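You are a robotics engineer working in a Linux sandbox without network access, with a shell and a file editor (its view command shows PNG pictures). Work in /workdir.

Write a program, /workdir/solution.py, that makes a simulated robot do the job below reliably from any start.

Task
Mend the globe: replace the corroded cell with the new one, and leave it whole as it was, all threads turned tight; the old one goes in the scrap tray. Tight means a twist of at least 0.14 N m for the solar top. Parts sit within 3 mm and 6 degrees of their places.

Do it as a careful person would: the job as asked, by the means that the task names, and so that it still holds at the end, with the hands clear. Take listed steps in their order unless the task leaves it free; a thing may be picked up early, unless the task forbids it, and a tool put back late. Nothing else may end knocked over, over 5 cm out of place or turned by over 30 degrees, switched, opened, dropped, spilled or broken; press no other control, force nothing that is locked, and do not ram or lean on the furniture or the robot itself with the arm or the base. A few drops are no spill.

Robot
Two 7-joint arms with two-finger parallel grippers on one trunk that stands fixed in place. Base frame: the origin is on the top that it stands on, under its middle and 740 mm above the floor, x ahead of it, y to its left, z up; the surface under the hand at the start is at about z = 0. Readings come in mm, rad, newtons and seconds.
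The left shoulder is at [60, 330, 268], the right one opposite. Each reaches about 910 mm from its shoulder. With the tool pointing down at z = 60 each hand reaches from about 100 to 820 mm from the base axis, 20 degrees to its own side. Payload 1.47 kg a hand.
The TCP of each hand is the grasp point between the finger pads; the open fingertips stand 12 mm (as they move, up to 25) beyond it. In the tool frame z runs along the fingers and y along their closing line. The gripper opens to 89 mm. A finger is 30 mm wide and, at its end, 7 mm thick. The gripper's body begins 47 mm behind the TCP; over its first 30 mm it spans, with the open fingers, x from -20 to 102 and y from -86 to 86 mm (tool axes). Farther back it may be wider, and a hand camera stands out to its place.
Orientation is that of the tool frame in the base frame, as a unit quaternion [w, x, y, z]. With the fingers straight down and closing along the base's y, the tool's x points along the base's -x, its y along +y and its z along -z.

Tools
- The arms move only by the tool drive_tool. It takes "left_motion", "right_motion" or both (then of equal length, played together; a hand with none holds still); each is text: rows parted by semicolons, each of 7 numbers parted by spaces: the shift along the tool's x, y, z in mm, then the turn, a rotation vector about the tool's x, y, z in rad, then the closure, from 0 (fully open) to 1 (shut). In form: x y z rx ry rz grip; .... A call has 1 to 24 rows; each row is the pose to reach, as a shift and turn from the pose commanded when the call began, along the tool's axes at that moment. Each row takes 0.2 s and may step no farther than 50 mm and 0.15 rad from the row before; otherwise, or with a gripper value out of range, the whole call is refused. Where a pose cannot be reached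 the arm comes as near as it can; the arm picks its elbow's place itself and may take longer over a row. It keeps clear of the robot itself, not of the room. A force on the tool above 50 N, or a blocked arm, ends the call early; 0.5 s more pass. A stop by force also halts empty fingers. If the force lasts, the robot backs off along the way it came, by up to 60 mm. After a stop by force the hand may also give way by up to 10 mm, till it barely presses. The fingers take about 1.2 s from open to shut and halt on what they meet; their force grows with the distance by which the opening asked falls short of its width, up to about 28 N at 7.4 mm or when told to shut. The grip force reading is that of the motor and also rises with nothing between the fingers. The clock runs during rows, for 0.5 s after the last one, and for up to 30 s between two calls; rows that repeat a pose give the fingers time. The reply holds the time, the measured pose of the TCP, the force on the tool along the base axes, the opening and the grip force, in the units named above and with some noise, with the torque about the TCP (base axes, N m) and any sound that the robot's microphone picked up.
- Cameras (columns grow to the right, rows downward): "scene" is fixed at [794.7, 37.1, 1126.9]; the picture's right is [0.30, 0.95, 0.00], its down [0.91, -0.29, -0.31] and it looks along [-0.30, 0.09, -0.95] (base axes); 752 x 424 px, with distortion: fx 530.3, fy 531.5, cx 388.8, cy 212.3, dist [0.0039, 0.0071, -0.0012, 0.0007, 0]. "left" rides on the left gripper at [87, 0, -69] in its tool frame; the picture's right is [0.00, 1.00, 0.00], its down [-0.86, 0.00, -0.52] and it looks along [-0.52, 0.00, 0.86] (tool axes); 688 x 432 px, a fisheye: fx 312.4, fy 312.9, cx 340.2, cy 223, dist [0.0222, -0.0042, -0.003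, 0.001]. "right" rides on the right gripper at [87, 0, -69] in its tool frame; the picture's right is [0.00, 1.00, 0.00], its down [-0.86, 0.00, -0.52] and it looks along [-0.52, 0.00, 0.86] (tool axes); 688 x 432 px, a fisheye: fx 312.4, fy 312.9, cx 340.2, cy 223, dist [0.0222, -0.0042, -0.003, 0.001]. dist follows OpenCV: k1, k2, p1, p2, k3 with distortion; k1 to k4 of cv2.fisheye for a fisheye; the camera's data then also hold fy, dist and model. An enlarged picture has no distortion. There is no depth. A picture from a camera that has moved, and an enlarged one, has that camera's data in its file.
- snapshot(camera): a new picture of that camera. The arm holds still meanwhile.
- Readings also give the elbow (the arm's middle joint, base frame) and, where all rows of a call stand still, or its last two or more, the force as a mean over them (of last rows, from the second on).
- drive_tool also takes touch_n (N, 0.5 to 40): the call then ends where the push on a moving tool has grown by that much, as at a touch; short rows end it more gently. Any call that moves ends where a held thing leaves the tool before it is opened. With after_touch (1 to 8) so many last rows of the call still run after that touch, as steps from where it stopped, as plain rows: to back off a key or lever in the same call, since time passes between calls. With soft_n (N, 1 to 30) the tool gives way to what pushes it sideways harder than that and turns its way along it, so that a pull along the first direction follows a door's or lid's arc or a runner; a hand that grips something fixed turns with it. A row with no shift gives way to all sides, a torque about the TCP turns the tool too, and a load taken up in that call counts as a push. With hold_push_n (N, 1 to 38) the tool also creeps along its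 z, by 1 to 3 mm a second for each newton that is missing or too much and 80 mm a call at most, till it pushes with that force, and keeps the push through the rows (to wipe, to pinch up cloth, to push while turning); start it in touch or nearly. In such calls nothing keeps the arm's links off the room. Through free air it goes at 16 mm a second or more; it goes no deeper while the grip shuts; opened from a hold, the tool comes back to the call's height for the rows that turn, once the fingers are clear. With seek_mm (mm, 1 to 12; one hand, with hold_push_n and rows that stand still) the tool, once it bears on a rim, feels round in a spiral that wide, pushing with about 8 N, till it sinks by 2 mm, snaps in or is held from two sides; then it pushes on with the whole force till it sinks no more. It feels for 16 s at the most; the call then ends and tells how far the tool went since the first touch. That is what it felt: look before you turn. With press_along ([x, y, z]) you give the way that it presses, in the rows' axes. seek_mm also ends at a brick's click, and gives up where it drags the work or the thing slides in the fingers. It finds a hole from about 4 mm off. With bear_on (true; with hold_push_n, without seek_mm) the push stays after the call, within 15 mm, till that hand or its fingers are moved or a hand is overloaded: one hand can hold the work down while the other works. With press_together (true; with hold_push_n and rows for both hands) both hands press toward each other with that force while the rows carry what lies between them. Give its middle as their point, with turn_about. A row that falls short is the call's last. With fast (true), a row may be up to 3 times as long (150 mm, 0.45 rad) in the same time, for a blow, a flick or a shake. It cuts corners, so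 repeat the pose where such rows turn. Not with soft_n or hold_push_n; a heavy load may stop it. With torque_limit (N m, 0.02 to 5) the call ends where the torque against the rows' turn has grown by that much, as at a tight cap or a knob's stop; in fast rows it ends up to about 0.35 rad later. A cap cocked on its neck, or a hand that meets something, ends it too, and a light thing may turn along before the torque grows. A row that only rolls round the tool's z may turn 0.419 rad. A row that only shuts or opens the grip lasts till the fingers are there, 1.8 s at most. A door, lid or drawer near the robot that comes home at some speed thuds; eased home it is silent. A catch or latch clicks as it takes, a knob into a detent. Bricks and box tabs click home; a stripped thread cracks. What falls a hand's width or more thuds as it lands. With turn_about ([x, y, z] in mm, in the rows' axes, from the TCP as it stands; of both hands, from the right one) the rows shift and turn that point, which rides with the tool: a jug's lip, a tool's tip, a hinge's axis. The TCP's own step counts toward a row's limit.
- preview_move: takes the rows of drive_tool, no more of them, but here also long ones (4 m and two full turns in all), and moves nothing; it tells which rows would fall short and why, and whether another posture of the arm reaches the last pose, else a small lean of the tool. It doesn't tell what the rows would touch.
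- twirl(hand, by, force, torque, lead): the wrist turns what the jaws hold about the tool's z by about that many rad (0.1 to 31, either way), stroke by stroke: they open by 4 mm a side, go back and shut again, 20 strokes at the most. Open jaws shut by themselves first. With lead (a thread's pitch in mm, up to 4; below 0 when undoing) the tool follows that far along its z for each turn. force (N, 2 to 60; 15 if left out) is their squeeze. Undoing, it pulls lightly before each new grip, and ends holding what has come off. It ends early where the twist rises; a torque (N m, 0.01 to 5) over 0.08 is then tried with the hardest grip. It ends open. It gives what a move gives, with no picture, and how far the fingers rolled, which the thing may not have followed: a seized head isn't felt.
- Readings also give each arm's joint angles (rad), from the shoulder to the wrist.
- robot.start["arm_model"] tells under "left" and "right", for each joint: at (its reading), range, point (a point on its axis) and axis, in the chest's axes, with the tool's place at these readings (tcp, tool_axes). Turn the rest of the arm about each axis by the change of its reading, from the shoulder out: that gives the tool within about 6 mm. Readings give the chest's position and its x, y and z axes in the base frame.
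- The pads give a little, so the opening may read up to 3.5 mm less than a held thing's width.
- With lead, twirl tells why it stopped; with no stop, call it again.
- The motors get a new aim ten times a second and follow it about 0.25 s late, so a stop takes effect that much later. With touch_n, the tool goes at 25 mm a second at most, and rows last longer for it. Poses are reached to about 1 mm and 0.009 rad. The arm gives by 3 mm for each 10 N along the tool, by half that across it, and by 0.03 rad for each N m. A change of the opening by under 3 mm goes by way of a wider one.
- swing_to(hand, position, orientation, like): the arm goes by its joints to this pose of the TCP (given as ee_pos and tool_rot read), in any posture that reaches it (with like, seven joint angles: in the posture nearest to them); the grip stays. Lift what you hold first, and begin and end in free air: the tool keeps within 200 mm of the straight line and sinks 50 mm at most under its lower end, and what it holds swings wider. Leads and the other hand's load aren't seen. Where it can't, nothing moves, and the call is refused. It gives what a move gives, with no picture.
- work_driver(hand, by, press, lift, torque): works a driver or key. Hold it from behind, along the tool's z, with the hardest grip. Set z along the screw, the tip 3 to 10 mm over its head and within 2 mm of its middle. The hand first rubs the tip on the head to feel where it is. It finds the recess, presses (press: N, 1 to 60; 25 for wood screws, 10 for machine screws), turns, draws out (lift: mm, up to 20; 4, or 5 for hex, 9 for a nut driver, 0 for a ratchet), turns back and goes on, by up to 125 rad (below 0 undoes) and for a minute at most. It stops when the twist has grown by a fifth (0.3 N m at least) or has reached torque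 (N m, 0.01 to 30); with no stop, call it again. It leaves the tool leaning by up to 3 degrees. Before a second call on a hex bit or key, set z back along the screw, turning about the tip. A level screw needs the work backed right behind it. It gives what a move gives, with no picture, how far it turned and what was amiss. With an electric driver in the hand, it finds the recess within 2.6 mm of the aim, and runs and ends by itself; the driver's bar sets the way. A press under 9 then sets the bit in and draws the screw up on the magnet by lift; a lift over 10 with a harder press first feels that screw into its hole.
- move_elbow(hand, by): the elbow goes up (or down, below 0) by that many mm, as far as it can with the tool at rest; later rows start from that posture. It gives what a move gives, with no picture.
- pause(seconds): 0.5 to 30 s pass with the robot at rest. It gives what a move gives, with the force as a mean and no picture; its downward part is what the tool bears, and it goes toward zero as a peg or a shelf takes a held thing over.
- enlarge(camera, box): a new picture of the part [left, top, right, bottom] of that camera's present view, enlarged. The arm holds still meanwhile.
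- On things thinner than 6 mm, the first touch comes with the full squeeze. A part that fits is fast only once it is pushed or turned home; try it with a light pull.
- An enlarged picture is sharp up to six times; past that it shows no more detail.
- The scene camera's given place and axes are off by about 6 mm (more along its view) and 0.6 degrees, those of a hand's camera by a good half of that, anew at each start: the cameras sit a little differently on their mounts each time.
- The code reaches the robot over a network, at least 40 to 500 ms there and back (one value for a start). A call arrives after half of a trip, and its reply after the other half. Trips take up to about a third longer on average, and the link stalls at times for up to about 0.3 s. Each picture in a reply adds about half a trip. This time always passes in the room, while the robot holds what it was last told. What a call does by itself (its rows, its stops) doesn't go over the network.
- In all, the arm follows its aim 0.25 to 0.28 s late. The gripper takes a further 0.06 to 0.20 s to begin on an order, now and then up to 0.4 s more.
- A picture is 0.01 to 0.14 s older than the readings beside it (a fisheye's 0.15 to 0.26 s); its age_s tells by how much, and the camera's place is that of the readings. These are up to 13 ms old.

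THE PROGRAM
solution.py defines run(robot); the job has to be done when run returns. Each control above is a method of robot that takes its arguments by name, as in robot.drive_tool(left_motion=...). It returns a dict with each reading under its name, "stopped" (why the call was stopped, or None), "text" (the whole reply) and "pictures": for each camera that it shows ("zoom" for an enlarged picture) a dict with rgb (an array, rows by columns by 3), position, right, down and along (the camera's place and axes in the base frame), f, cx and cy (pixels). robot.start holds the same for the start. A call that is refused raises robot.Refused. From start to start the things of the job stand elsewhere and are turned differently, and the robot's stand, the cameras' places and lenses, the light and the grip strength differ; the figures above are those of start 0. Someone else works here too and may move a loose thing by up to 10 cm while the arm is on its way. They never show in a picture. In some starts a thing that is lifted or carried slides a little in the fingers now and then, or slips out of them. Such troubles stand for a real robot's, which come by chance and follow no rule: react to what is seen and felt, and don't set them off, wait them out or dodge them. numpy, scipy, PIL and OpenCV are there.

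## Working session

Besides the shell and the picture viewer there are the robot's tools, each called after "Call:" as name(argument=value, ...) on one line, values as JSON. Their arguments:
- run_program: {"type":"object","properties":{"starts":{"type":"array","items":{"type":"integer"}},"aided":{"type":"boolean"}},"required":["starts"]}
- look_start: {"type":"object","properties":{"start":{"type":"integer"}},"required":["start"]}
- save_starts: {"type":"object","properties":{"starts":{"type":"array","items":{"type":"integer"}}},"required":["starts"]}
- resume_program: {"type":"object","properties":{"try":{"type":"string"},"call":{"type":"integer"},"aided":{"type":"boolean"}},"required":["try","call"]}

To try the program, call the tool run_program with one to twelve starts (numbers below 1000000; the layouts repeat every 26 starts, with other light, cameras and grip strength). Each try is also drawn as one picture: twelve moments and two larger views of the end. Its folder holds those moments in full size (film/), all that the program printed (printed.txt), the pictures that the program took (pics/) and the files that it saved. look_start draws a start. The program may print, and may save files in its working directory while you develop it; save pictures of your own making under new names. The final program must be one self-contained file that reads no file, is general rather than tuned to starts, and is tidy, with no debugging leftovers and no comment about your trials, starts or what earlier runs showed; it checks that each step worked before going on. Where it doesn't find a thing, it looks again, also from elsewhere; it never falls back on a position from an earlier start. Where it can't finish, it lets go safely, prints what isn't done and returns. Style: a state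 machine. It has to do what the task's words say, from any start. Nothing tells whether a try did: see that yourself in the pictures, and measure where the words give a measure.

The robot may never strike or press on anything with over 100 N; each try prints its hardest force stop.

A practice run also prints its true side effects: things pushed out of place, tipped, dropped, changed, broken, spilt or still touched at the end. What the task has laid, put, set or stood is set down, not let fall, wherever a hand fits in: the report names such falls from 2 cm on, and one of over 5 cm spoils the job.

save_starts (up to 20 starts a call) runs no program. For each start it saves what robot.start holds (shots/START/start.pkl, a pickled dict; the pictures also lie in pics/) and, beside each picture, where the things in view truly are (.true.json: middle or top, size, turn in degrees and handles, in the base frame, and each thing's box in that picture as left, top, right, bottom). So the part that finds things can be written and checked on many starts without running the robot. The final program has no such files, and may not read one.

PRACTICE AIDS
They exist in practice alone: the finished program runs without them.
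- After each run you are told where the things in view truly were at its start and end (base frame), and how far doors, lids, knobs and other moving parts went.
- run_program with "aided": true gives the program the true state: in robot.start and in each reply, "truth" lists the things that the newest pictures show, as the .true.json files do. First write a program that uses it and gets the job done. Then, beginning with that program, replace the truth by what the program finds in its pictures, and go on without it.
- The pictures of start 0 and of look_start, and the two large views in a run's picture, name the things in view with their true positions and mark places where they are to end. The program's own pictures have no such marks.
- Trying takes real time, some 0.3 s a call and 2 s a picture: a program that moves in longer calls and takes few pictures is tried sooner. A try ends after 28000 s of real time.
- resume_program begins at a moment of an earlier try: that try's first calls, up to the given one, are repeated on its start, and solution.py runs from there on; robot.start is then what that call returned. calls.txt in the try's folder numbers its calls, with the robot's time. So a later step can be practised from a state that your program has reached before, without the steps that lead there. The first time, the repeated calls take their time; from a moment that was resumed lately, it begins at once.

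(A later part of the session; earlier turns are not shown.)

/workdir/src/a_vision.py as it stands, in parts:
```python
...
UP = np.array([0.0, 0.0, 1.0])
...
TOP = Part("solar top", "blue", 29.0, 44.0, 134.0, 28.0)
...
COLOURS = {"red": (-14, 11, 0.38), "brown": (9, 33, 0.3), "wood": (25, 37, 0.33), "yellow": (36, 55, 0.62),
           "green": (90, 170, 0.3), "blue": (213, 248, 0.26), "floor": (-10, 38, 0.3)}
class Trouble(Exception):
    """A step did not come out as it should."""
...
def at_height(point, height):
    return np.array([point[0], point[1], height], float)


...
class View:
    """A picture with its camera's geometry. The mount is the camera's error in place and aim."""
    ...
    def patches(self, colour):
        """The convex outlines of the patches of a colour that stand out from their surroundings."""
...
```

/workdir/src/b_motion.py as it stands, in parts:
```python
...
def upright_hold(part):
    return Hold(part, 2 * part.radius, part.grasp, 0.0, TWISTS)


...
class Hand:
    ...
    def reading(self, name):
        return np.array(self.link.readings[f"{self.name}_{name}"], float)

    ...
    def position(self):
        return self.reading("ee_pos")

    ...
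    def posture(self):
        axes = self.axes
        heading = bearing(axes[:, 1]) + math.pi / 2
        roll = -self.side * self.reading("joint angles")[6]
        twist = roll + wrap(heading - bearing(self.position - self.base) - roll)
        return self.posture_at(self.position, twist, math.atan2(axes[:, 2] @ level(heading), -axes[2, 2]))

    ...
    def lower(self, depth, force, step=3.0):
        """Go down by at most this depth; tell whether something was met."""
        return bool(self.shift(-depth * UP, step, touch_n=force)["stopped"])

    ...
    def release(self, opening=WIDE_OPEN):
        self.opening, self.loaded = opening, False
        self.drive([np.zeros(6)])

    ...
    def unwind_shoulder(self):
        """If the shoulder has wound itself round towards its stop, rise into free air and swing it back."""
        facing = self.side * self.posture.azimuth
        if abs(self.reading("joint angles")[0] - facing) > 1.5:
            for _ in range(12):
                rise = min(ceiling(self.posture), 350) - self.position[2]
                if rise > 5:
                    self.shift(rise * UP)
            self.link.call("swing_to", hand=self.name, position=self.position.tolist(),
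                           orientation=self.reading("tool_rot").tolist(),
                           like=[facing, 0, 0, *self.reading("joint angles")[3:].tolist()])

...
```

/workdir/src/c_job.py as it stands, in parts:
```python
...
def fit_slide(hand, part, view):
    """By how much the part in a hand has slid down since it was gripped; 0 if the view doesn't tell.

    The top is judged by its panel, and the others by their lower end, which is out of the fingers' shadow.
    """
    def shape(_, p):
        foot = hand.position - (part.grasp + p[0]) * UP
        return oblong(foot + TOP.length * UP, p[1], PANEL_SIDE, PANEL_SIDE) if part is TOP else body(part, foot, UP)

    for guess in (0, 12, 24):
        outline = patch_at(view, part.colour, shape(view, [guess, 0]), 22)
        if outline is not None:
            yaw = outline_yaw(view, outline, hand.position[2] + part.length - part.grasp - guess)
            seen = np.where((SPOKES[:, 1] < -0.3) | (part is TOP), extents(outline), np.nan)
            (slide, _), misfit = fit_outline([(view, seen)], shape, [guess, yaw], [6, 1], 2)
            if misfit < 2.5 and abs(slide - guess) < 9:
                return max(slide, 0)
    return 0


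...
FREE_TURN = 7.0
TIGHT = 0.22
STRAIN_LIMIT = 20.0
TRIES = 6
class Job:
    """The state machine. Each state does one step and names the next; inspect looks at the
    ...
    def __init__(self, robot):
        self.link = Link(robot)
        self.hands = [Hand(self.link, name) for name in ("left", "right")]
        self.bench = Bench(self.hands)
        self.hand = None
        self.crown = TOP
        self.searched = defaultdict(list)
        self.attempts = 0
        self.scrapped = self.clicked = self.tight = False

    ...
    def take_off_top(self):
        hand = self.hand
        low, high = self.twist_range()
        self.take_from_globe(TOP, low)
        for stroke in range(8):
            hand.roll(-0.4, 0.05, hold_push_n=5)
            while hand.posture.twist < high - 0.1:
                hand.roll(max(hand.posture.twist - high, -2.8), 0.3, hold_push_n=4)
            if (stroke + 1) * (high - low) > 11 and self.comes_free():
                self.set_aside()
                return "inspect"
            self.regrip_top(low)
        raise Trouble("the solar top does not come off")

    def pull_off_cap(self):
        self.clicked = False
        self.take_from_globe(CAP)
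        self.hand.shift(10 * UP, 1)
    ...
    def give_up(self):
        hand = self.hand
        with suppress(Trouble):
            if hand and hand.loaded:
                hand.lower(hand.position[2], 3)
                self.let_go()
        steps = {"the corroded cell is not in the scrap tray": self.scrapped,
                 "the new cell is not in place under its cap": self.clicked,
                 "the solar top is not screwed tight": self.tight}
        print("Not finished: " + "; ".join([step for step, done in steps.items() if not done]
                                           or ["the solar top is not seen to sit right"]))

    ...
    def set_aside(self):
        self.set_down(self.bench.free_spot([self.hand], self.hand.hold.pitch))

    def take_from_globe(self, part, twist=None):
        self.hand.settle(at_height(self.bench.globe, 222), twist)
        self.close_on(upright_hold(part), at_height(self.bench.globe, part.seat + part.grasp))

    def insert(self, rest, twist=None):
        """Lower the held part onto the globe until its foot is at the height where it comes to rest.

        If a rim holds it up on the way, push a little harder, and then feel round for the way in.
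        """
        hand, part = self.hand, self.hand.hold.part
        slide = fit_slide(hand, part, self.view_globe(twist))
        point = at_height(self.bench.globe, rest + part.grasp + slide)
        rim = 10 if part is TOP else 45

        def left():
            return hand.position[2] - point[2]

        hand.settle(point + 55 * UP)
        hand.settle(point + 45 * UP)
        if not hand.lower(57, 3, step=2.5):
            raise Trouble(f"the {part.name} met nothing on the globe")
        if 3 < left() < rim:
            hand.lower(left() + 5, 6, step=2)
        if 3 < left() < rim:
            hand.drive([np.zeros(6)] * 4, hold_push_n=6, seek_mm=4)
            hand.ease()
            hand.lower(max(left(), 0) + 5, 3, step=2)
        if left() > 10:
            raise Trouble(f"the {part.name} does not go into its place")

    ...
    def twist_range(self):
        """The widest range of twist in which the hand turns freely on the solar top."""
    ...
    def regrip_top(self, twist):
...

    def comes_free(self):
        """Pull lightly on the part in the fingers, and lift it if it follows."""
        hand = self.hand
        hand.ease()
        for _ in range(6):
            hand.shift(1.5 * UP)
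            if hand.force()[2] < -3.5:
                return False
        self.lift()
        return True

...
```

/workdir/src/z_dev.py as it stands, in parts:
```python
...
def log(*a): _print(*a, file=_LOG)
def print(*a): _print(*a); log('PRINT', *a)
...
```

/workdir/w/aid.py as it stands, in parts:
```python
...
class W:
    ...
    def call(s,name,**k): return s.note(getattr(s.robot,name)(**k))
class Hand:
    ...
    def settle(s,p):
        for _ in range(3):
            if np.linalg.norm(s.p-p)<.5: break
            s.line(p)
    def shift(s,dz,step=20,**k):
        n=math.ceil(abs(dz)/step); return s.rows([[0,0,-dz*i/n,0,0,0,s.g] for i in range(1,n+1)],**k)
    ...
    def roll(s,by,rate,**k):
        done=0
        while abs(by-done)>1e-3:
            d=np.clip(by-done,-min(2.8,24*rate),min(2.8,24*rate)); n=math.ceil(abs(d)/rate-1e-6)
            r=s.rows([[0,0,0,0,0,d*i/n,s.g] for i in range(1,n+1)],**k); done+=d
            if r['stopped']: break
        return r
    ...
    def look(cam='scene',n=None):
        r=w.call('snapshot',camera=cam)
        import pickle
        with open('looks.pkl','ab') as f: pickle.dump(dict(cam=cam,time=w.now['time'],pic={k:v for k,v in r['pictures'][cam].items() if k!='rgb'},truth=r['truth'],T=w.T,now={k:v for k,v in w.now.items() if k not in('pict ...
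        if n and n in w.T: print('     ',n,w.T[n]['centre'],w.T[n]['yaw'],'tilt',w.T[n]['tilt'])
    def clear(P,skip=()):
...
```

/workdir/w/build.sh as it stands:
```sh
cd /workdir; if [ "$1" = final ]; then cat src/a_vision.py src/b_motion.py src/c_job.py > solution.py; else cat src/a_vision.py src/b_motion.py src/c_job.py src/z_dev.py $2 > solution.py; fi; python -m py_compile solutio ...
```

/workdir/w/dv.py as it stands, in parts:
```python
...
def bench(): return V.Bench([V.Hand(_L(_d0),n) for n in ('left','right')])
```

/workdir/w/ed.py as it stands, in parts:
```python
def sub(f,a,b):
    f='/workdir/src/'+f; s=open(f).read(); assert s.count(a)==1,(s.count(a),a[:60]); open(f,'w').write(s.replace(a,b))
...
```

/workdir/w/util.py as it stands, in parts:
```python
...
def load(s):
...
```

View /workdir/w/t.png

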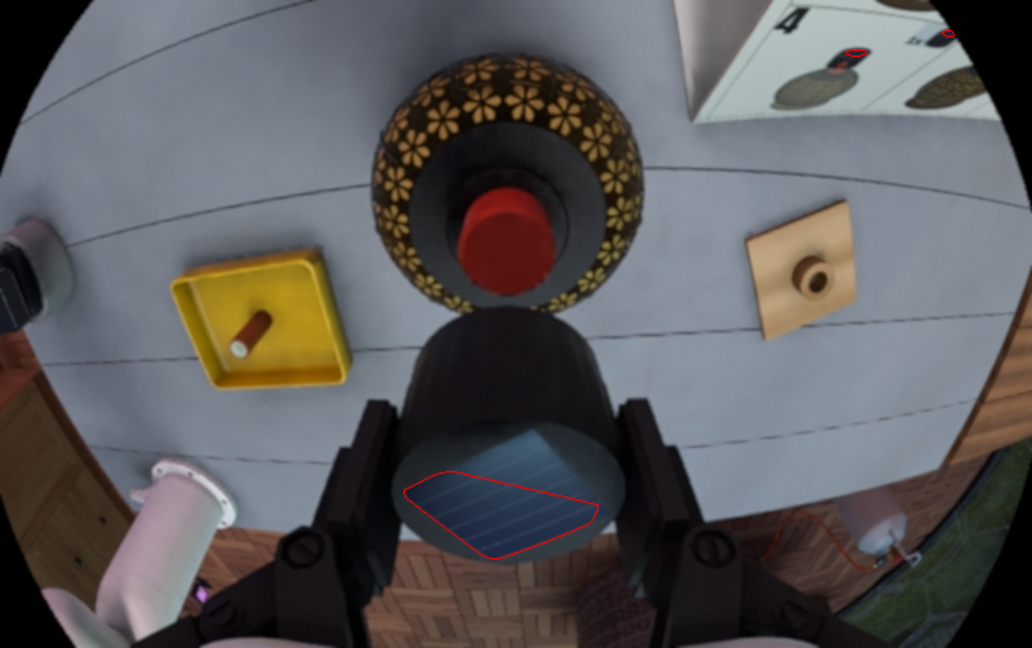

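```bash
cd /workdir; cat > w/x_back.py <<'E'

def run(robot):
    job = Job(robot); _J.append(job); h = job.hand = job.hands[0]; job.bench.globe = np.array([487., 16., 0.]); h.calibrated = True
    h.hold = upright_hold(TOP); h.opening = 0
    def show(tag):
        job.link.look('left'); print(tag, 'twist', round(h.posture.twist, 2), 'z', h.position[2], 'F', h.reading('force'), 'Mz', h.reading('torque')[2], *[(n[:5], _T[n]['centre'], _T[n]['yaw']) for n in ('globe lantern', 'solar top')])
    show('start'); h.release(83); h.shift(40 * UP)
    job.take_from_globe(TOP, -2.2)
    for stroke in range(3):
        h.roll(-0.4, 0.05, hold_push_n=5); show('a')
        while h.posture.twist < 2.1:
            h.roll(max(h.posture.twist - 2.2, -0.6), 0.3, hold_push_n=4); show('b')
        job.regrip_top(-2.2); show('regrip')
E
sh w/build.sh dev w/x_back.py
```

```text
1686 solution.py
```

Call:
resume_program(try="046_start284", call=285, aided=true)

```text
start 284: the program ran to its end; ended at 647 s after 100 calls; force stops 0; side effects: globe top is still touched; picture: runs/049_start284/film.png
truly, at the start (base frame, mm): globe lantern middle [486.0, 16.0, 72.0], turned -11.0 degrees; new cell middle [705.0, -102.0, 33.0], turned -8.0 degrees; solar top middle [486.0, 16.0, 156.0], turned -11.0 degrees; scrap tray top [276.0, -88.0, 4.0], turned 1.0 degrees; scrap tray middle [276.0, -88.0, 14.0], turned 1.0 degrees
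truly, at the end (base frame, mm): globe lantern middle [488.0, 18.0, 72.0], turned -150.0 degrees; solar top middle [488.0, 18.0, 161.0], turned 129.0 degrees; corroded cell middle [275.0, -88.0, 29.0], turned -73.0 degrees; scrap tray top [276.0, -88.0, 4.0], turned 1.0 degrees; scrap tray middle [276.0, -88.0, 14.0], turned 1.0 degrees; cell board middle [729.0, -71.0, 12.0], turned 22.0 degrees; globe lantern leaflet middle [807.0, 168.0, 133.0], turned 8.0 degrees
] Mz -0.48 ('globe', [487.0, 18.0, 72.0], -150.0) ('solar', [487.0, 18.0, 161.0], -13.0)
regrip twist -2.19 z 162.3 F [-2.2  2.7  1. ] Mz 0.01 ('globe', [487.0, 18.0, 72.0], -150.0) ('solar', [488.0, 18.0, 161.0], -12.0)
a twist -1.8 z 162.4 F [-2.1  5.6  5.4] Mz -0.05 ('globe', [488.0, 18.0, 72.0], -150.0) ('solar', [488.0, 18.0, 161.0], 11.0)
b twist -1.21 z 162.5 F [-4.6  5.1  4. ] Mz -0.05 ('globe', [488.0, 18.0, 72.0], -150.0) ('solar', [488.0, 18.0, 161.0], 45.0)
b twist -0.6 z 162.7 F [-6.5  4.6  5.9] Mz -0.04 ('globe', [488.0, 18.0, 73.0], -150.0) ('solar', [489.0, 17.0, 161.0], 79.0)
b twist 0.01 z 163.0 F [-6.2  3.6  4.8] Mz -0.03 ('globe', [489.0, 18.0, 73.0], -150.0) ('solar', [490.0, 17.0, 161.0], 114.0)
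b twist 0.6 z 162.9 F [-4.8  2.4  2.8] Mz 0.0 ('globe', [489.0, 18.0, 72.0], -150.0) ('solar', [490.0, 17.0, 161.0], 148.0)
b twist 1.2 z 162.9 F [-5.3  1.   3.1] Mz -0.03 ('globe', [488.0, 18.0, 72.0], -150.0) ('solar', [489.0, 18.0, 161.0], -178.0)
b twist 1.8 z 162.5 F [-3.6  1.1  2.5] Mz -0.02 ('globe', [488.0, 18.0, 72.0], -150.0) ('solar', [489.0, 18.0, 161.0], -143.0)
b twist 2.19 z 162.5 F [-3.5 -0.5  3.5] Mz -0.01 ('globe', [488.0, 18.0, 72.0], -150.0) ('solar', [489.0, 18.0, 161.0], -121.0)
regrip twist -2.19 z 162.0 F [-1.4  4.4  1.9] Mz -0.01 ('globe', [488.0, 18.0, 72.0], -150.0) ('solar', [488.0, 18.0, 161.0], -122.0)
a twist -1.8 z 161.9 F [-3.4  5.3  5.2] Mz -0.03 ('globe', [488.0, 18.0, 72.0], -150.0) ('solar', [488.0, 18.0, 161.0], -99.0)
b twist -1.2 z 162.2 F [-1.9  6.1  4.1] Mz -0.03 ('globe', [488.0, 18.0, 72.0], -150.0) ('solar', [488.0, 18.0, 161.0], -65.0)
b twist -0.6 z 162.3 F [-4.1  5.2  3.8] Mz 0.02 ('globe', [488.0, 18.0, 72.0], -150.0) ('solar', [489.0, 17.0, 161.0], -31.0)
b twist 0.0 z 162.3 F [-5.1  4.1  2.6] Mz -0.01 ('globe', [489.0, 18.0, 72.0], -150.0) ('solar', [489.0, 17.0, 161.0], 3.0)
b twist 0.6 z 162.3 F [-4.4  3.8  5.4] Mz -0.02 ('globe', [489.0, 18.0, 72.0], -150.0) ('solar', [489.0, 17.0, 161.0], 38.0)
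b twist 1.2 z 162.6 F [-5.4  2.2  4.7] Mz 0.01 ('globe', [489.0, 18.0, 72.0], -150.0) ('solar', [489.0, 17.0, 161.0], 72.0)
b twist 1.81 z 162.5 F [-4.5  3.3  4.5] Mz -0.02 ('globe', [488.0, 18.0, 72.0], -150.0) ('solar', [489.0, 18.0, 161.0], 107.0)
b twist 2.2 z 162.4 F [-1.9  0.9  3.6] Mz -0.01 ('globe', [488.0, 18.0, 72.0], -150.0) ('solar', [489.0, 18.0, 161.0], 129.0)
regrip twist -2.2 z 162.5 F [0.  1.  0.7] Mz 0.0 ('globe', [488.0, 18.0, 72.0], -150.0) ('solar', [488.0, 18.0, 161.0], 129.0)
```

```bash
cd /workdir; head -11 runs/049_start284/printed.txt; grep -v PRINT runs/049_start284/log.txt | head -14 | cut -c1-200; echo; grep -m14 -e '^\[roll\]' -e regrip runs/043_start81/log.txt | cut -c1-160;  echo; grep -e '^\[roll\]' -e regrip -e '^\[torque' -e '^\[insert' runs/043_start81/log.txt | tail -16| cut -c1-160
```

```text
start twist 2.21 z 183.0 F [ 1.4 -0.7  0.7] Mz -0.01 ('globe', [487.0, 16.0, 72.0], -12.0) ('solar', [487.0, 16.0, 161.0], 124.0)
a twist -1.8 z 162.2 F [-2.1 -1.1  2.9] Mz -0.55 ('globe', [484.0, 11.0, 72.0], 3.0) ('solar', [484.0, 11.0, 161.0], 140.0)
b twist -1.2 z 160.2 F [-0.6  0.6  0.6] Mz -0.3 ('globe', [486.0, 12.0, 72.0], 34.0) ('solar', [486.0, 12.0, 161.0], 171.0)
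b twist -0.59 z 158.4 F [-0.4 -0.7  0.4] Mz -0.22 ('globe', [488.0, 12.0, 72.0], 64.0) ('solar', [488.0, 12.0, 161.0], -159.0)
b twist -0.0 z 156.9 F [ 1.7 -0.5 -0.1] Mz -0.34 ('globe', [489.0, 13.0, 72.0], 91.0) ('solar', [489.0, 13.0, 161.0], -132.0)
b twist 0.6 z 156.9 F [1.2 0.2 4.5] Mz -0.41 ('globe', [491.0, 15.0, 72.0], 125.0) ('solar', [491.0, 15.0, 161.0], -98.0)
b twist 1.2 z 156.6 F [ 2.4 -0.8  3.2] Mz -0.3 ('globe', [491.0, 16.0, 72.0], 158.0) ('solar', [490.0, 16.0, 161.0], -65.0)
b twist 1.8 z 156.1 F [1.5 1.2 3.1] Mz -0.3 ('globe', [489.0, 18.0, 72.0], -173.0) ('solar', [489.0, 18.0, 161.0], -36.0)
b twist 2.2 z 156.1 F [-1.3  2.   3.8] Mz -0.48 ('globe', [487.0, 18.0, 72.0], -150.0) ('solar', [487.0, 18.0, 161.0], -13.0)
regrip twist -2.19 z 162.3 F [-2.2  2.7  1. ] Mz 0.01 ('globe', [487.0, 18.0, 72.0], -150.0) ('solar', [488.0, 18.0, 161.0], -12.0)
a twist -1.8 z 162.4 F [-2.1  5.6  5.4] Mz -0.05 ('globe', [488.0, 18.0, 72.0], -150.0) ('solar', [488.0, 18.0, 161.0], 11.0)
[close_on] ('solar top', 58.0, 28.0, 0.0) [487.  16. 162.] -> None t=547.2 l p=[486.7  15.7 162.2] b=-2.19 F=[-2.3  3.6  1.3] Mz=0.01 w=57.4 ez=513 
[roll] -0.4 0.05 -> False t=549.7 l p=[486.6  13.  162.2] b=-1.80 F=[-2.1 -1.1  2.9] Mz=-0.55 w=57.2 ez=518 
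[roll] -0.6 0.3 -> False t=551.6 l p=[486.8  15.1 160.2] b=-1.20 F=[-0.6  0.6  0.6] Mz=-0.3 w=57.8 ez=526 
[roll] -0.6 0.3 -> False t=553.5 l p=[487.   14.4 158.4] b=-0.59 F=[-0.4 -0.7  0.4] Mz=-0.22 w=58.2 ez=528 
[roll] -0.6 0.3 -> False t=555.3 l p=[486.9  14.5 156.9] b=-0.00 F=[ 1.7 -0.5 -0.1] Mz=-0.34 w=57.5 ez=529 
[roll] -0.6 0.3 -> False t=557.2 l p=[487.7  14.8 156.9] b=0.60 F=[1.2 0.2 4.5] Mz=-0.41 w=57.5 ez=535 
[roll] -0.6 0.3 -> False t=559.0 l p=[487.7  14.  156.6] b=1.20 F=[ 2.4 -0.8  3.2] Mz=-0.3 w=57.5 ez=535 
[roll] -0.6 0.3 -> False t=560.9 l p=[487.3  14.7 156.1] b=1.80 F=[1.5 1.2 3.1] Mz=-0.3 w=57.1 ez=532 
[roll] -0.39938542926158394 0.3 -> False t=562.8 l p=[487.4  14.7 156.1] b=2.20 F=[-1.3  2.   3.8] Mz=-0.48 w=57.1 ez=535 
[roll] 2.8 0.4 -> False t=570.1 l p=[486.7  15.6 154.1] b=-0.59 F=[-0.1  0.  -0.5] Mz=-0.02 w=83.0 ez=527 
[roll] 1.6068348632036824 0.4 -> False t=572.0 l p=[486.8  15.  154.9] b=-2.20 F=[-0.4 -0.1 -0.1] Mz=0.01 w=83.0 ez=516 
[regrip_top] -2.2 -> None t=577.7 l p=[489.5  18.6 162.3] b=-2.19 F=[-2.2  2.7  1. ] Mz=0.01 w=57.7 ez=521 
[roll] -0.4 0.05 -> False t=580.8 l p=[489.3  19.3 162.4] b=-1.80 F=[-2.1  5.6  5.4] Mz=-0.05 w=57.7 ez=523 
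[roll] -0.6 0.3 -> False t=582.6 l p=[488.8  19.6 162.5] b=-1.21 F=[-4.6  5.1  4. ] Mz=-0.05 w=57.7 ez=528 

[roll] -0.4 0.05 -> False t=82.2 r p=[306.7 -13.1 162.4] b=-1.80 F=[-4.3 -4.   5. ] Mz=-0.09 w=57.5 ez=564 
[roll] -2.8 0.3 -> False t=85.0 r p=[307.4 -13.8 164. ] b=1.01 F=[-3.4 -6.1  5.2] Mz=-0.05 w=57.5 ez=566 
[roll] -1.193449961075155 0.3 -> False t=86.5 r p=[307.6 -13.6 164.5] b=2.20 F=[ 0.  -4.3  5. ] Mz=-0.04 w=57.5 ez=564 
[roll] 2.8 0.4 -> False t=92.5 r p=[307.1 -12.7 163.7] b=-0.61 F=[0.3 0.3 0. ] Mz=0.04 w=82.7 ez=566 
[roll] 1.594178345245444 0.4 -> False t=94.0 r p=[307.6 -12.9 163.8] b=-2.19 F=[0.4 0.3 0.7] Mz=0.01 w=82.7 ez=563 
[regrip_top] -2.2 -> None t=101.3 r p=[307.  -13.5 165. ] b=-2.20 F=[ 0.3 -0.1  0.6] Mz=-0.01 w=58.0 ez=561 
[roll] -0.4 0.05 -> False t=103.6 r p=[307.  -13.5 165.1] b=-1.80 F=[-1.9 -1.7  4.6] Mz=-0.01 w=58.0 ez=562 
[roll] -2.8 0.3 -> False t=106.4 r p=[307.3 -13.6 166.5] b=1.01 F=[-1.8 -1.8  5.3] Mz=0.02 w=58.0 ez=567 
[roll] -1.1928008018296097 0.3 -> False t=107.9 r p=[307.4 -13.5 167. ] b=2.20 F=[-2.  -1.5  5.1] Mz=-0.02 w=58.0 ez=564 
[roll] 2.8 0.4 -> False t=113.7 r p=[307.1 -13.8 167. ] b=-0.60 F=[0.6 0.3 0.8] Mz=0.03 w=82.5 ez=563 
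[roll] 1.5958637347392162 0.4 -> False t=115.5 r p=[307.  -13.4 166.7] b=-2.20 F=[-0.5 -0.2  0. ] Mz=-0.04 w=82.5 ez=562 
[regrip_top] -2.2 -> None t=120.4 r p=[307.5 -13.4 166.5] b=-2.19 F=[-3.5 -0.2  1.4] Mz=-0.03 w=57.8 ez=563 
[roll] -0.4 0.05 -> False t=122.7 r p=[307.6 -13.4 166.7] b=-1.80 F=[-4.4 -0.9  4.2] Mz=-0.03 w=57.8 ez=563 
[roll] -2.8 0.3 -> False t=125.5 r p=[308.  -13.3 166.9] b=1.00 F=[-5.5 -1.3  3.7] Mz=0.04 w=57.8 ez=564 

[roll] 2.8 0.28 -> False t=829.1 l p=[307.7 -13.3 163.1] b=-0.61 F=[-1.6  2.6  3.9] Mz=0.03 w=57.0 ez=565 
[torque] -> 0.0225 t=832.8 l p=[307.8 -13.4 163.1] b=-0.61 F=[-2.7  3.   4.4] Mz=0.02 w=57.0 ez=565 
[roll] 1.0862373551313662 0.12 -> False t=835.5 l p=[308.1 -13.5 162.6] b=-1.70 F=[-1.2  2.   5.2] Mz=0.04 w=57.0 ez=566 
[torque] -> 0.0275 t=839.2 l p=[308.1 -13.5 162.6] b=-1.70 F=[-0.7  1.6  3.9] Mz=0.01 w=57.0 ez=566 
[roll] -2.8 0.4 -> False t=845.2 l p=[308.7 -13.5 161.8] b=1.10 F=[ 0.1 -0.6  0.5] Mz=-0.05 w=83.2 ez=566 
[roll] -1.0977190667402512 0.4 -> False t=846.8 l p=[308.3 -14.2 161.6] b=2.20 F=[ 0.3 -0.2  0. ] Mz=-0.02 w=83.2 ez=564 
[regrip_top] 2.2 -> None t=852.8 l p=[307.7 -13.9 162.7] b=2.20 F=[-1.4  0.2  0.8] Mz=-0.01 w=56.8 ez=563 
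[roll] 2.8 0.12 -> True t=856.1 l p=[307.6 -13.7 161.8] b=0.90 F=[-0.8  0.6  0. ] Mz=-0.05 w=56.8 ez=564 
[roll] 0.06 0.02 -> False t=857.4 l p=[307.7 -13.7 161.7] b=0.85 F=[-3.5  4.5 10.3] Mz=0.16 w=56.8 ez=564 
[torque] -> 0.12250000000000001 t=861.1 l p=[307.7 -13.8 161.7] b=0.84 F=[-3.5  4.7 11.4] Mz=0.07 w=56.8 ez=562 
[roll] 0.06 0.02 -> False t=862.4 l p=[307.7 -13.7 161.7] b=0.79 F=[-3.1  3.4  8.7] Mz=0.17 w=56.8 ez=562 
[torque] -> 0.17 t=866.1 l p=[307.7 -13.8 161.7] b=0.78 F=[-3.1  3.4  8.6] Mz=0.16 w=56.8 ez=562 
[roll] 0.06 0.02 -> False t=867.5 l p=[307.7 -13.8 161.7] b=0.72 F=[-3.   2.7  9.4] Mz=0.19 w=56.8 ez=562 
[torque] -> 0.1875 t=871.2 l p=[307.8 -13.8 161.7] b=0.72 F=[-3.1  4.3  9.2] Mz=0.18 w=56.8 ez=562 
[roll] 0.06 0.02 -> False t=872.5 l p=[307.8 -13.8 161.7] b=0.67 F=[-2.7  3.5  8.6] Mz=0.28 w=56.8 ez=562 
[torque] -> 0.24 t=876.3 l p=[307.8 -13.8 161.7] b=0.67 F=[-3.6  3.4  8.7] Mz=0.23 w=56.8 ez=562 
```

```bash
cd /workdir; cat > w/x_back.py <<'E'

def run(robot):
    job = Job(robot); _J.append(job); h = job.hand = job.hands[0]; job.bench.globe = np.array([487., 16., 0.]); h.calibrated = True
    h.hold = upright_hold(TOP); h.opening = 0
    def show(tag, pic=True):
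        if pic: job.link.look('left')
        log('EXP', tag, 'twist', round(h.posture.twist, 2), 'z', h.position[2], 'F', h.reading('force'), 'Mz', h.reading('torque')[2], *[(_T[n]['centre'], _T[n]['yaw']) for n in ('globe lantern', 'solar top') if pic])
        if pic: job.bench.globe = at_height(_T['globe lantern']['centre'], 0)
    def again():
        free = job.comes_free(); show(f'free {free}')
        if free:
            h.settle(at_height(job.bench.globe, 215), 0.0); h.lower(60, 3, step=2.5); show('placed'); h.loaded = False
    h.release(83); h.shift(40 * UP); job.take_from_globe(TOP, 0.0)
    h.roll(0.8, 0.2, hold_push_n=5); show('1 in')
    for k in range(4): r = h.roll(-0.35, 0.07, hold_push_n=4, torque_limit=0.15); show(f'1 back {r}', k % 2)
    again()
    r = h.roll(-0.3, 0.03, hold_push_n=4, torque_limit=0.12); show(f'2 back {r}')
    again()
    r = h.roll(-0.3, 0.03, torque_limit=0.12); show(f'3 back no push {r}')
    job.regrip_top(0.0)
    r = h.roll(-0.3, 0.03, hold_push_n=4, torque_limit=0.12); show(f'3 back after regrip {r}')
    again()
E
sh w/build.sh dev w/x_back.py
```

```text
1695 solution.py
```

Call:
resume_program(try="046_start284", call=285, aided=true)

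```text
start 284: the program ran to its end; ended at 670 s after 103 calls; force stops 0; side effects: globe top is still touched; picture: runs/050_start284/film.png
truly, at the start (base frame, mm): globe lantern middle [486.0, 16.0, 72.0], turned -11.0 degrees; new cell middle [705.0, -102.0, 33.0], turned -8.0 degrees; solar top middle [486.0, 16.0, 156.0], turned -11.0 degrees; scrap tray top [276.0, -88.0, 4.0], turned 1.0 degrees; scrap tray middle [276.0, -88.0, 14.0], turned 1.0 degrees
truly, at the end (base frame, mm): globe lantern middle [484.0, 13.0, 72.0], turned -7.0 degrees; solar top middle [485.0, 12.0, 165.0], turned 139.0 degrees; corroded cell middle [275.0, -88.0, 29.0], turned -73.0 degrees; scrap tray top [276.0, -88.0, 4.0], turned 1.0 degrees; scrap tray middle [276.0, -88.0, 14.0], turned 1.0 degrees; cell board middle [729.0, -71.0, 12.0], turned 22.0 degrees; globe lantern leaflet middle [807.0, 168.0, 133.0], turned 8.0 degrees
```

```bash
cd /workdir; grep -e EXP -e heard -e Trouble runs/050_start284/log.txt | cut -c1-200
```

```text
EXP 1 in twist -0.8 z 162.2 F [-1.7  1.3  3.8] Mz 0.04 ([487.0, 16.0, 72.0], -12.0) ([487.0, 16.0, 160.0], 78.0)
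EXP 1 back False twist -0.46 z 162.4 F [-1.7  0.3  4.3] Mz -0.03
EXP 1 back False twist -0.11 z 162.5 F [-1.5  1.1  4.2] Mz -0.02 ([487.0, 16.0, 72.0], -12.0) ([487.0, 16.0, 161.0], 118.0)
EXP 1 back False twist 0.24 z 162.7 F [-0.8  1.4  3.2] Mz -0.04
EXP 1 back False twist 0.6 z 162.7 F [-1.9  0.1  4.2] Mz -0.01 ([487.0, 16.0, 72.0], -12.0) ([487.0, 15.0, 161.0], 158.0)
EXP free True twist 0.6 z 227.3 F [-0.1  0.4 -0.2] Mz 0.01 ([487.0, 16.0, 72.0], -12.0) ([486.0, 16.0, 225.0], 159.0)
EXP placed twist 0.0 z 167.3 F [-0.9  0.   0.3] Mz 0.0 ([487.0, 16.0, 72.0], -12.0) ([487.0, 14.0, 166.0], 124.0)
EXP 2 back True twist 0.28 z 162.5 F [-1.8 -1.1 -0.1] Mz -0.02 ([484.0, 13.0, 72.0], -8.0) ([484.0, 13.0, 161.0], 140.0)
EXP free True twist 0.27 z 227.2 F [-0.3 -0.4 -0.8] Mz -0.03 ([484.0, 13.0, 72.0], -8.0) ([485.0, 14.0, 225.0], 140.0)
EXP placed twist -0.0 z 167.7 F [-0.3  0.  -0.3] Mz 0.05 ([484.0, 13.0, 72.0], -8.0) ([484.0, 13.0, 166.0], 124.0)
EXP 3 back no push False twist 0.3 z 168.1 F [-0.6  0.2 -0.4] Mz 0.0 ([484.0, 13.0, 72.0], -8.0) ([484.0, 12.0, 166.0], 141.0)
EXP 3 back after regrip True twist 0.03 z 167.4 F [-0.5 -1.1  0. ] Mz -0.02 ([484.0, 13.0, 72.0], -7.0) ([484.0, 13.0, 161.0], 140.0)
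EXP free True twist 0.03 z 231.6 F [-0.7 -0.7 -0.6] Mz 0.03 ([484.0, 13.0, 72.0], -7.0) ([484.0, 14.0, 225.0], 140.0)
EXP placed twist -0.0 z 171.6 F [-0.8  0.4 -0.2] Mz -0.01 ([484.0, 13.0, 72.0], -7.0) ([485.0, 12.0, 165.0], 139.0)
```

```bash
cd /workdir; python - <<'E'
import glob,re,numpy as np
a=[];b=[]
for f in glob.glob('runs/0[23]*/log.txt')+glob.glob('runs/04[03]*/log.txt'):
    for l in open(f):
        m=re.match(r'\[roll\] (-[\d.]+) (0\.05|0\.3) .*Mz=([-\d.]+)',l)
        if m: (a if m[2]=='0.05' else b).append((float(m[3]),f[5:-8]))
print(len(a),sorted(a)[:8]); print(len(b),sorted(b)[:8])
E
grep -l "did not get" runs/*/printed.txt; for f in $(grep -l "did not get" runs/04*/log.txt); do grep -B3 -A1 -m2 "did not get" $f | cut -c1-330; done
```

```text
306 [(-0.41, '029_start130'), (-0.34, '029_start130'), (-0.15, '024_start54'), (-0.14, '024_start55'), (-0.14, '028_start112'), (-0.13, '029_start126'), (-0.13, '029_start134'), (-0.13, '040_start76')]
612 [(-0.49, '029_start130'), (-0.48, '029_start130'), (-0.32, '029_start130'), (-0.18, '029_start130'), (-0.1, '024_start61'), (-0.08, '028_start119'), (-0.08, '028_start119'), (-0.08, '029_start125')]
runs/016_start40/printed.txt
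runs/016_start47/printed.txt
runs/016_start49/printed.txt
runs/016_start6/printed.txt
runs/017_start10/printed.txt
runs/024_start52/printed.txt
runs/025_start63/printed.txt
runs/025_start66/printed.txt
runs/025_start67/printed.txt
runs/026_start69/printed.txt
runs/032_start136/printed.txt
runs/037_start220/printed.txt
runs/040_start77/printed.txt
[examine] solar top [430. -20.  22.] -> Lie(middle=array([424.87, -13.83,  29.  ]), axis=array([-0.31,  0.95,  0.  ])) t=737.8 r p=[410.   25.5 101. ] b=1.09 F=[0.7 0.1 0.5] Mz=0.0 w=88.8 ez=505 ERR solar top [-0.13 -1.83  0.  ] (array([424.87, -13.83,  29.  ]), array([-0.31,  0.95,  0.  ])) tilt=90
   ROOM solar top 36.4 globe 36.4
    > 741.4 drive_tool ['right hand out of reach, approached as far as the arm can: row 7 (row 7: joint 1 at its end (1 is at the shoulder); short by 2.0 mm and 0.07 rad)']
PRINT put_on_top: the right arm did not get where it was sent
    > 746.8 drive_tool ['right hand out of reach, approached as far as the arm can: row 1 (row 1: joint 1 at its end (1 is at the shoulder); short by 12.0 mm and 0.0 rad)']
[recover] -> None t=746.8 r p=[415.1  24.3 194.7] b=1.10 F=[ 0.1  0.2 -0.6] Mz=-0.02 w=88.8 ez=432 
    > 748.4 drive_tool ['right hand out of reach, approached as far as the arm can: row 1 (row 1: joint 1 at its end (1 is at the shoulder); short by 15.0 mm and 0.0 rad)']
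PRINT inspect: the right arm did not get where it was sent
    > 753.6 drive_tool ['right hand out of reach, approached as far as the arm can: row 1 (row 1: joint 1 at its end (1 is at the shoulder); short by 8.0 mm and 0.0 rad)']
```

```bash
cd /workdir; grep -n -e PRINT -e '^\[roll\] -' -e comes_free -e '^\[insert' -e regrip -e screw_down -e held runs/029_start130/log.txt | grep -v ' 0.4 ->' | sed -n '14,48p' | cut -c1-170; grep -c "joint 1 at its end" runs/*/log.txt | grep -v ':0'
```

```text
42:[insert] 114.0 -> None t=313.4 l p=[303.4 106.1 170.4] b=0.01 F=[-1.3 -0.3  0.4] Mz=-0.02 w=17.5 ez=559 
47:   held contact cap [ 0. -0. 27.] 
50:[insert] 145.0 -> None t=359.3 l p=[302.9 106.3 172. ] b=-0.01 F=[-0.6  0.5  0.8] Mz=-0.02 w=33.3 ez=558 
56:   held solar top [ 0.  0. 28.] 
61:PRINT put_on_top: the solar top does not go into its place
62:[comes_free] -> False t=449.5 l p=[299.1 106.8 194.2] b=2.21 F=[ 2.   1.2 -4. ] Mz=0.02 w=56.9 ez=553 
66:[roll] -0.4 0.05 -> False t=478.6 l p=[300.9 108.7 160.7] b=-1.81 F=[ 1.  -1.1  3. ] Mz=-0.34 w=57.7 ez=530 
67:[roll] -2.8 0.3 -> False t=481.3 l p=[300.1 109.7 156.3] b=1.00 F=[-2.2  1.5  0.4] Mz=-0.18 w=58.0 ez=556 
68:[roll] -1.2048990886271513 0.3 -> False t=483.0 l p=[300.3 108.2 155.9] b=2.20 F=[0.8 0.2 0.6] Mz=-0.32 w=57.0 ez=559 
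71:[regrip_top] -2.2 -> None t=496.2 l p=[299.9  99.2 156.5] b=-2.20 F=[-2.5 -2.9  0.4] Mz=0.04 w=57.2 ez=539 
72:[roll] -0.4 0.05 -> False t=498.5 l p=[301.2  99.5 156. ] b=-1.80 F=[0.5 4.1 6. ] Mz=-0.06 w=57.2 ez=547 
73:[roll] -2.8 0.3 -> False t=501.2 l p=[300.7  99.  156. ] b=0.99 F=[1.  0.8 5.8] Mz=-0.49 w=57.7 ez=562 
74:[roll] -1.2065564344598612 0.3 -> False t=502.9 l p=[300.1  99.8 155.7] b=2.20 F=[-0.7  1.5  3.8] Mz=-0.48 w=57.7 ez=562 
77:[regrip_top] -2.2 -> None t=515.2 l p=[300.3 102.  155.9] b=-2.20 F=[-0.2  0.5  0. ] Mz=0.01 w=56.7 ez=549 
78:[roll] -0.4 0.05 -> False t=517.5 l p=[300.6 100.6 155.7] b=-1.81 F=[-0.9 -1.1  4.1] Mz=-0.41 w=57.2 ez=552 
79:[roll] -2.8 0.3 -> False t=520.3 l p=[301.3 101.6 156.2] b=1.01 F=[ 1.9 -0.4  3. ] Mz=0.03 w=56.9 ez=558 
80:[roll] -1.191365412078129 0.3 -> False t=521.8 l p=[300.8 101.5 156.2] b=2.20 F=[ 0.1 -1.3  4. ] Mz=-0.03 w=56.9 ez=559 
81:[comes_free] -> True t=539.4 l p=[300.8 102.3 219.5] b=2.19 F=[ 0.2  0.6 -0.8] Mz=0.0 w=56.9 ez=554 
88:   held solar top [-0.  0. 28.] 
90:[insert] 138.5 2.2 -> None t=602.8 l p=[300.8 101.9 166.8] b=2.20 F=[-0.7 -0.1  0.2] Mz=-0.02 w=56.6 ez=560 
97:[regrip_top] 2.2 -> None t=629.4 l p=[300.8 101.3 165.3] b=2.20 F=[-0.8 -0.7  1.4] Mz=0.01 w=57.2 ez=558 
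104:[regrip_top] 2.2 -> None t=653.8 l p=[301.  101.4 163.6] b=2.20 F=[-0.4  0.4 -1. ] Mz=-0.03 w=57.2 ez=559 
119:[screw_down] -> True t=686.2 l p=[301.6 101.  162.6] b=0.52 F=[-2.2  2.5  8.6] Mz=0.25 w=57.2 ez=558 
122:PRINT The globe is mended: new cell in, cap clicked home, top tight, old cell in the tray.
runs/040_start77/log.txt:11
```

```bash
cd /workdir; cat w/ed.py; python - <<'E'
import sys; sys.path.insert(0,'w')
from ed import *
sub(C,'''        hand = self.hand
        low, high = self.twist_range()
        self.take_from_globe(TOP, low)
        for stroke in range(8):
            hand.roll(-0.4, 0.05, hold_push_n=5)
            while hand.posture.twist < high - 0.1:
                hand.roll(max(hand.posture.twist - high, -2.8), 0.3, hold_push_n=4)
            if (stroke + 1) * (high - low) > 11 and self.comes_free():
                self.set_aside()
                return "inspect"
            self.regrip_top(low)
''','''        low, high = self.twist_range()
        self.take_from_globe(TOP, low + 0.8 * self.loosened)
        if self.loosened:
            # A top that merely rests on its thread takes the globe along unless it is first turned in.
            self.hand.roll(0.8, 0.06, hold_push_n=5, torque_limit=0.08)
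        self.loosened = True
        for stroke in range(8):
            dragging = self.turn_back(high)
            if (dragging or (stroke + 1) * (high - low) > 11) and self.comes_free():
                self.set_aside()
                return "inspect"
            if dragging:
                raise Trouble("the globe turns along with the solar top")
            self.regrip_top(low)
''')
sub(C,"self.scrapped = self.clicked = self.tight = False","self.loosened = self.scrapped = self.clicked = self.tight = False")
sub(C,'''    def comes_free(self):''','''    def turn_back(self, twist):
        """Unscrew the top in the fingers as far as a twist; tell whether it began to drag the globe along."""
        hand = self.hand
        hand.roll(-0.4, 0.05, hold_push_n=5)
        dragging = hand.reading("torque")[2] < -DRAG
        while hand.posture.twist < twist - 0.1 and not dragging:
            dragging = hand.roll(max(hand.posture.twist - twist, -2.8), 0.3, hold_push_n=4, torque_limit=DRAG)
        return dragging

    def comes_free(self):''')
sub(C,"TIGHT = 0.22\n","TIGHT = 0.22  # N m\nDRAG = 0.2  # N m\n")
sub(C,'''        if left() > 10:
            raise''','''        if left() > 10 and (part is not TOP or self.comes_free()):
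            raise''')
sub(C,'''        If a rim holds it up on the way, push a little harder, and then feel round for the way in.
''','''        If a rim holds it up on the way, push a little harder, and then feel round for the way in.
        A top that seems to stop too high is in its place all the same if the thread holds it.
''')
sub(B,'''        """If the shoulder has wound itself round towards its stop, rise into free air and swing it back."""
        facing = self.side * self.posture.azimuth
        if abs(self.reading("joint angles")[0] - facing) > 1.5:''','''        """If an empty hand's shoulder has wound itself towards its stop, rise and try to swing it back."""
        facing = self.side * self.posture.azimuth
        if abs(self.reading("joint angles")[0] - facing) > 1.5 and not self.loaded:''')
sub(B,'''            self.link.call("swing_to", hand=self.name, position=self.position.tolist(),
                           orientation=self.reading("tool_rot").tolist(),
                           like=[facing, 0, 0, *self.reading("joint angles")[3:].tolist()])''','''            with suppress(Trouble):
                self.link.call("swing_to", hand=self.name, position=self.position.tolist(),
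                               orientation=self.reading("tool_rot").tolist(),
                               like=[facing, 0, 0, *self.reading("joint angles")[3:].tolist()])''')
E
sh w/build.sh final
cat > w/t_panel.py <<'E'
import sys, json, glob, cv2, numpy as np, types
sys.path.insert(0, '/workdir'); import solution as S
fo = S.fit_outline; last = []
def f2(*a):
    r = fo(*a); last.append(round(r[1], 1)); return r
S.fit_outline = f2; tiles = []
for d in sorted(glob.glob('runs/04[456]_start*')):
    fs = sorted(glob.glob(d + '/pics/*t.json'))
    if len(fs) < 20: continue
    c = []
    for f in fs:
        p = json.load(open(f)); c.append((f, p))
    k = len(c) - 2
    while c[k][1]['position'][2] < 280: k -= 1
    f, p = c[k]; p['position'] = np.array(p['position']); im = cv2.imread(f[:-4] + 'png'); p['rgb'] = im[:, :, ::-1].copy()
    r, dn, a = [np.array(p[k]) for k in ('right', 'down', 'along')]
    h = types.SimpleNamespace(position=p['position'] - 87 * (-0.856 * dn - 0.517 * a) + 69 * (-0.517 * dn + 0.856 * a)); out = []
    for col, pen in (((213, 248, 0.26), (0, 0, 255)), ((198, 255, 0.3), (0, 255, 0))):
        S.COLOURS['blue'] = col; last.clear(); v = S.View(p); out += [round(S.fit_slide(h, S.TOP, v), 1), [float(x) for x in last]]
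        for o in v.patches('blue'): cv2.polylines(im, [o.astype(np.int32)], True, pen, 1)
    print(d[-3:], *out); t = cv2.resize(im[190:432, 220:460], (180, 180)); cv2.putText(t, d[-3:], (2, 16), 0, 0.6, (255, 255, 255), 2); tiles.append(t)
while len(tiles) % 7: tiles.append(tiles[0] * 0)
cv2.imwrite('w/t.png', np.vstack([np.hstack(tiles[i:i + 7]) for i in range(0, len(tiles), 7)]))
E
python w/t_panel.py | paste - - 
```

```text
def sub(f,a,b):
    f='/workdir/src/'+f; s=open(f).read(); assert s.count(a)==1,(s.count(a),a[:60]); open(f,'w').write(s.replace(a,b))
def between(f,a,b,new):
    f='/workdir/src/'+f; s=open(f).read(); assert s.count(a)==1,(s.count(a),a); i=s.index(a); j=s.index(b,i+1) if b else len(s); open(f,'w').write(s[:i]+new+s[j:])
A,B,C,D='a_vision.py','b_motion.py','c_job.py','z_dev.py'
1621 solution.py
260 4.5 [0.7] 4.5 [0.7]	261 0 [17.9, 17.8] 0 [11.2, 11.2]
262 0 [9.7, 9.7, 7.5] 0 [9.7, 9.7, 7.5]	263 2.7 [1.3] 2.7 [1.3]
264 0 [7.5, 6.9, 6.7] 0 [7.5, 6.9, 6.7]	265 0 [6.5, 7.4, 7.1] 0 [6.5, 7.3, 7.1]
266 0 [7.5, 6.3, 7.0] 0 [7.5, 6.3, 7.0]	267 0 [1.6] 0 [1.6]
268 0 [9.1, 9.4, 9.2] 0 [9.1, 9.4, 9.2]	269 0 [2.1] 0 [2.1]
270 0 [7.2, 5.4, 5.1] 0 [7.2, 5.4, 5.1]	271 0 [3.2, 3.2] 0 [3.2, 3.2]
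272 1.0 [1.8] 1.0 [1.8]	273 4.3 [2.0] 4.3 [2.0]
274 1.7 [1.1] 1.7 [1.2]	275 8.1 [0.6] 8.1 [0.6]
276 0 [2.8, 2.6] 0 [2.8, 2.6]	277 0 [1.4] 0 [1.4]
278 2.3 [1.6] 2.3 [1.4]	279 0 [11.3, 9.2, 9.5] 0 [11.3, 9.2, 9.5]
280 8.8 [2.1] 8.8 [2.1]	281 0 [5.6, 5.3] 0 [5.6, 5.3]
282 1.7 [1.5] 1.7 [1.5]	283 0 [3.7, 4.1, 4.2] 0 [4.4, 4.4, 4.8]
284 2.8 [2.2] 2.8 [2.2]	285 0 [3.0, 3.2, 3.2] 0 [3.0, 3.2, 3.2]
292 0 [4.9, 4.7] 0 [4.9, 4.7]	293 0 [4.6, 4.8, 4.9] 0 [4.6, 4.8, 4.9]
294 0 [5.1, 5.1, 5.3] 0 [5.1, 5.1, 5.3]	300 0 [3.1, 3.5, 3.9] 0 [3.1, 3.5, 3.9]
301 0 [4.1, 4.1] 0 [4.1, 4.1]	330 0 [7.6, 4.6, 5.2] 0 [8.0, 4.7, 5.1]
347 0 [2.6, 2.6, 2.7] 0 [2.6, 2.5, 2.5]	362 0 [2.6, 2.4, 2.2] 0 [2.5, 2.4, 2.2]
389 9.2 [1.3, 1.3] 9.2 [1.3, 1.3]	
```

View /workdir/w/t.png

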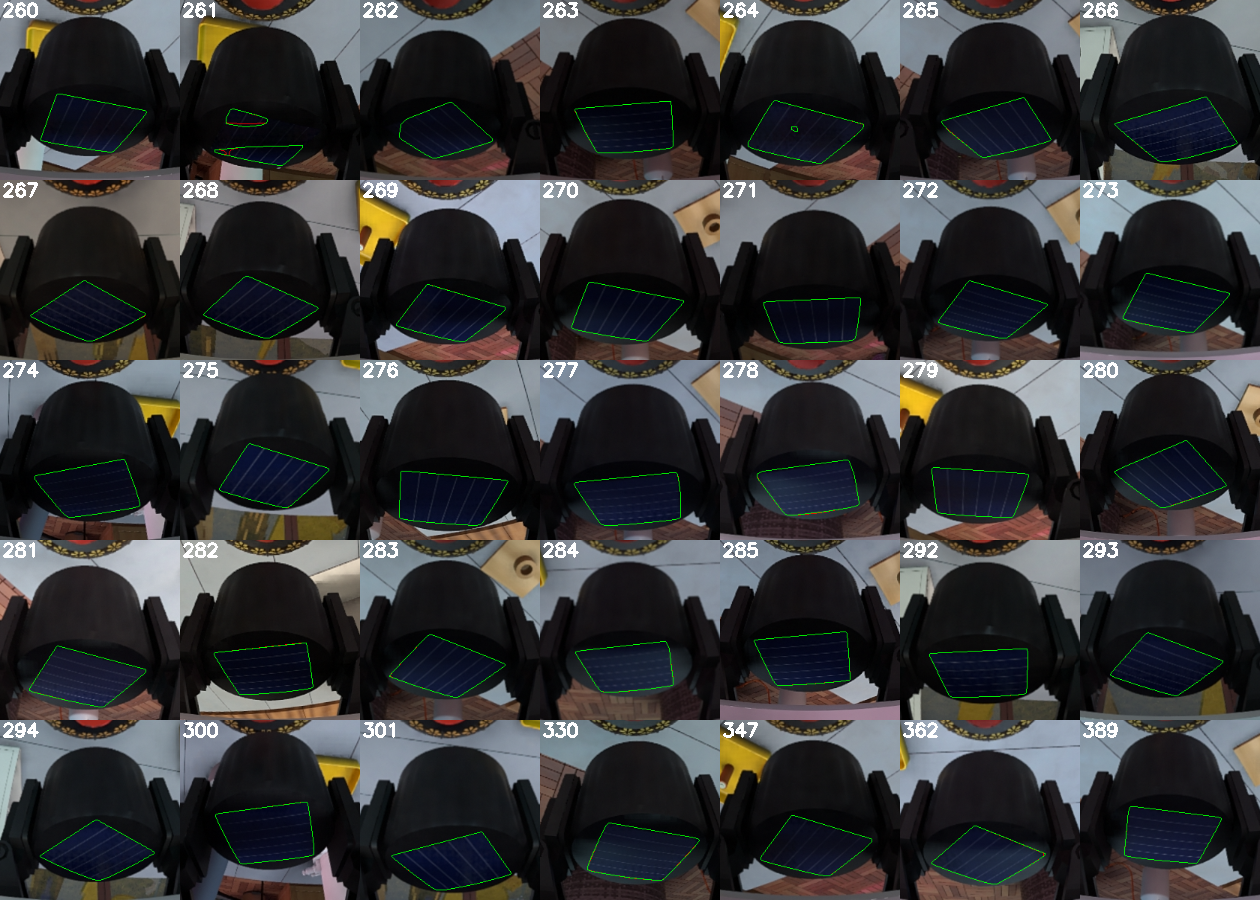

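```bash
cd /workdir; python - <<'E'
import sys; sys.path.insert(0,'w')
from ed import *
sub(C,"if misfit < 2.5 and abs(slide - guess) < 9:","if misfit < (6 if part is TOP else 2.5) and abs(slide - guess) < 9:")
E
cat > w/x_back.py <<'E'

def fit_slide(*a): return 0
_co = Job.close_on
def _close(self, hold, point, pitch=0.0): return _co(self, hold, point + (16 * UP if point[2] < 60 else 0), pitch)
Job.close_on = _close
_i2 = Job.inspect
def _insp(self):
    r = _i2(self); log('EXP', _T['globe lantern']['centre'], _T['globe lantern']['yaw']); return r
Job.inspect = _insp
def run(robot):
    job = Job(robot); _J.append(job); h = job.hands[0]
    h.release(83); h.shift(80 * UP); job.loosened = job.scrapped = job.clicked = True
    job.run()
E
sh w/build.sh dev w/x_back.py
```

```text
1701 solution.py
```

Call:
resume_program(try="046_start284", call=285, aided=true)

```text
start 284: the program ran to its end; ended at 1247 s after 424 calls; force stops 0; side effects: none; picture: runs/051_start284/film.png
truly, at the start (base frame, mm): globe lantern middle [486.0, 16.0, 72.0], turned -11.0 degrees; new cell middle [705.0, -102.0, 33.0], turned -8.0 degrees; solar top middle [486.0, 16.0, 156.0], turned -11.0 degrees; scrap tray top [276.0, -88.0, 4.0], turned 1.0 degrees; scrap tray middle [276.0, -88.0, 14.0], turned 1.0 degrees
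truly, at the end (base frame, mm): globe lantern middle [487.0, 15.0, 72.0], turned -12.0 degrees; contact cap middle [487.0, 15.0, 157.0], turned -26.0 degrees; solar top middle [541.0, -178.0, 22.0], turned -80.0 degrees; corroded cell middle [275.0, -88.0, 29.0], turned -73.0 degrees; scrap tray top [276.0, -88.0, 4.0], turned 1.0 degrees; scrap tray middle [276.0, -88.0, 14.0], turned 1.0 degrees; cell board middle [729.0, -71.0, 12.0], turned 22.0 degrees; globe lantern leaflet middle [807.0, 168.0, 133.0], turned 8.0 degrees
put_on_top: the solar top does not go into its place
put_on_top: the solar top does not go into its place
put_on_top: the solar top does not go into its place
put_on_top: the solar top does not go into its place
put_on_top: the solar top does not go into its place
put_on_top: the solar top does not go into its place
Not finished: the solar top is not screwed tight
```

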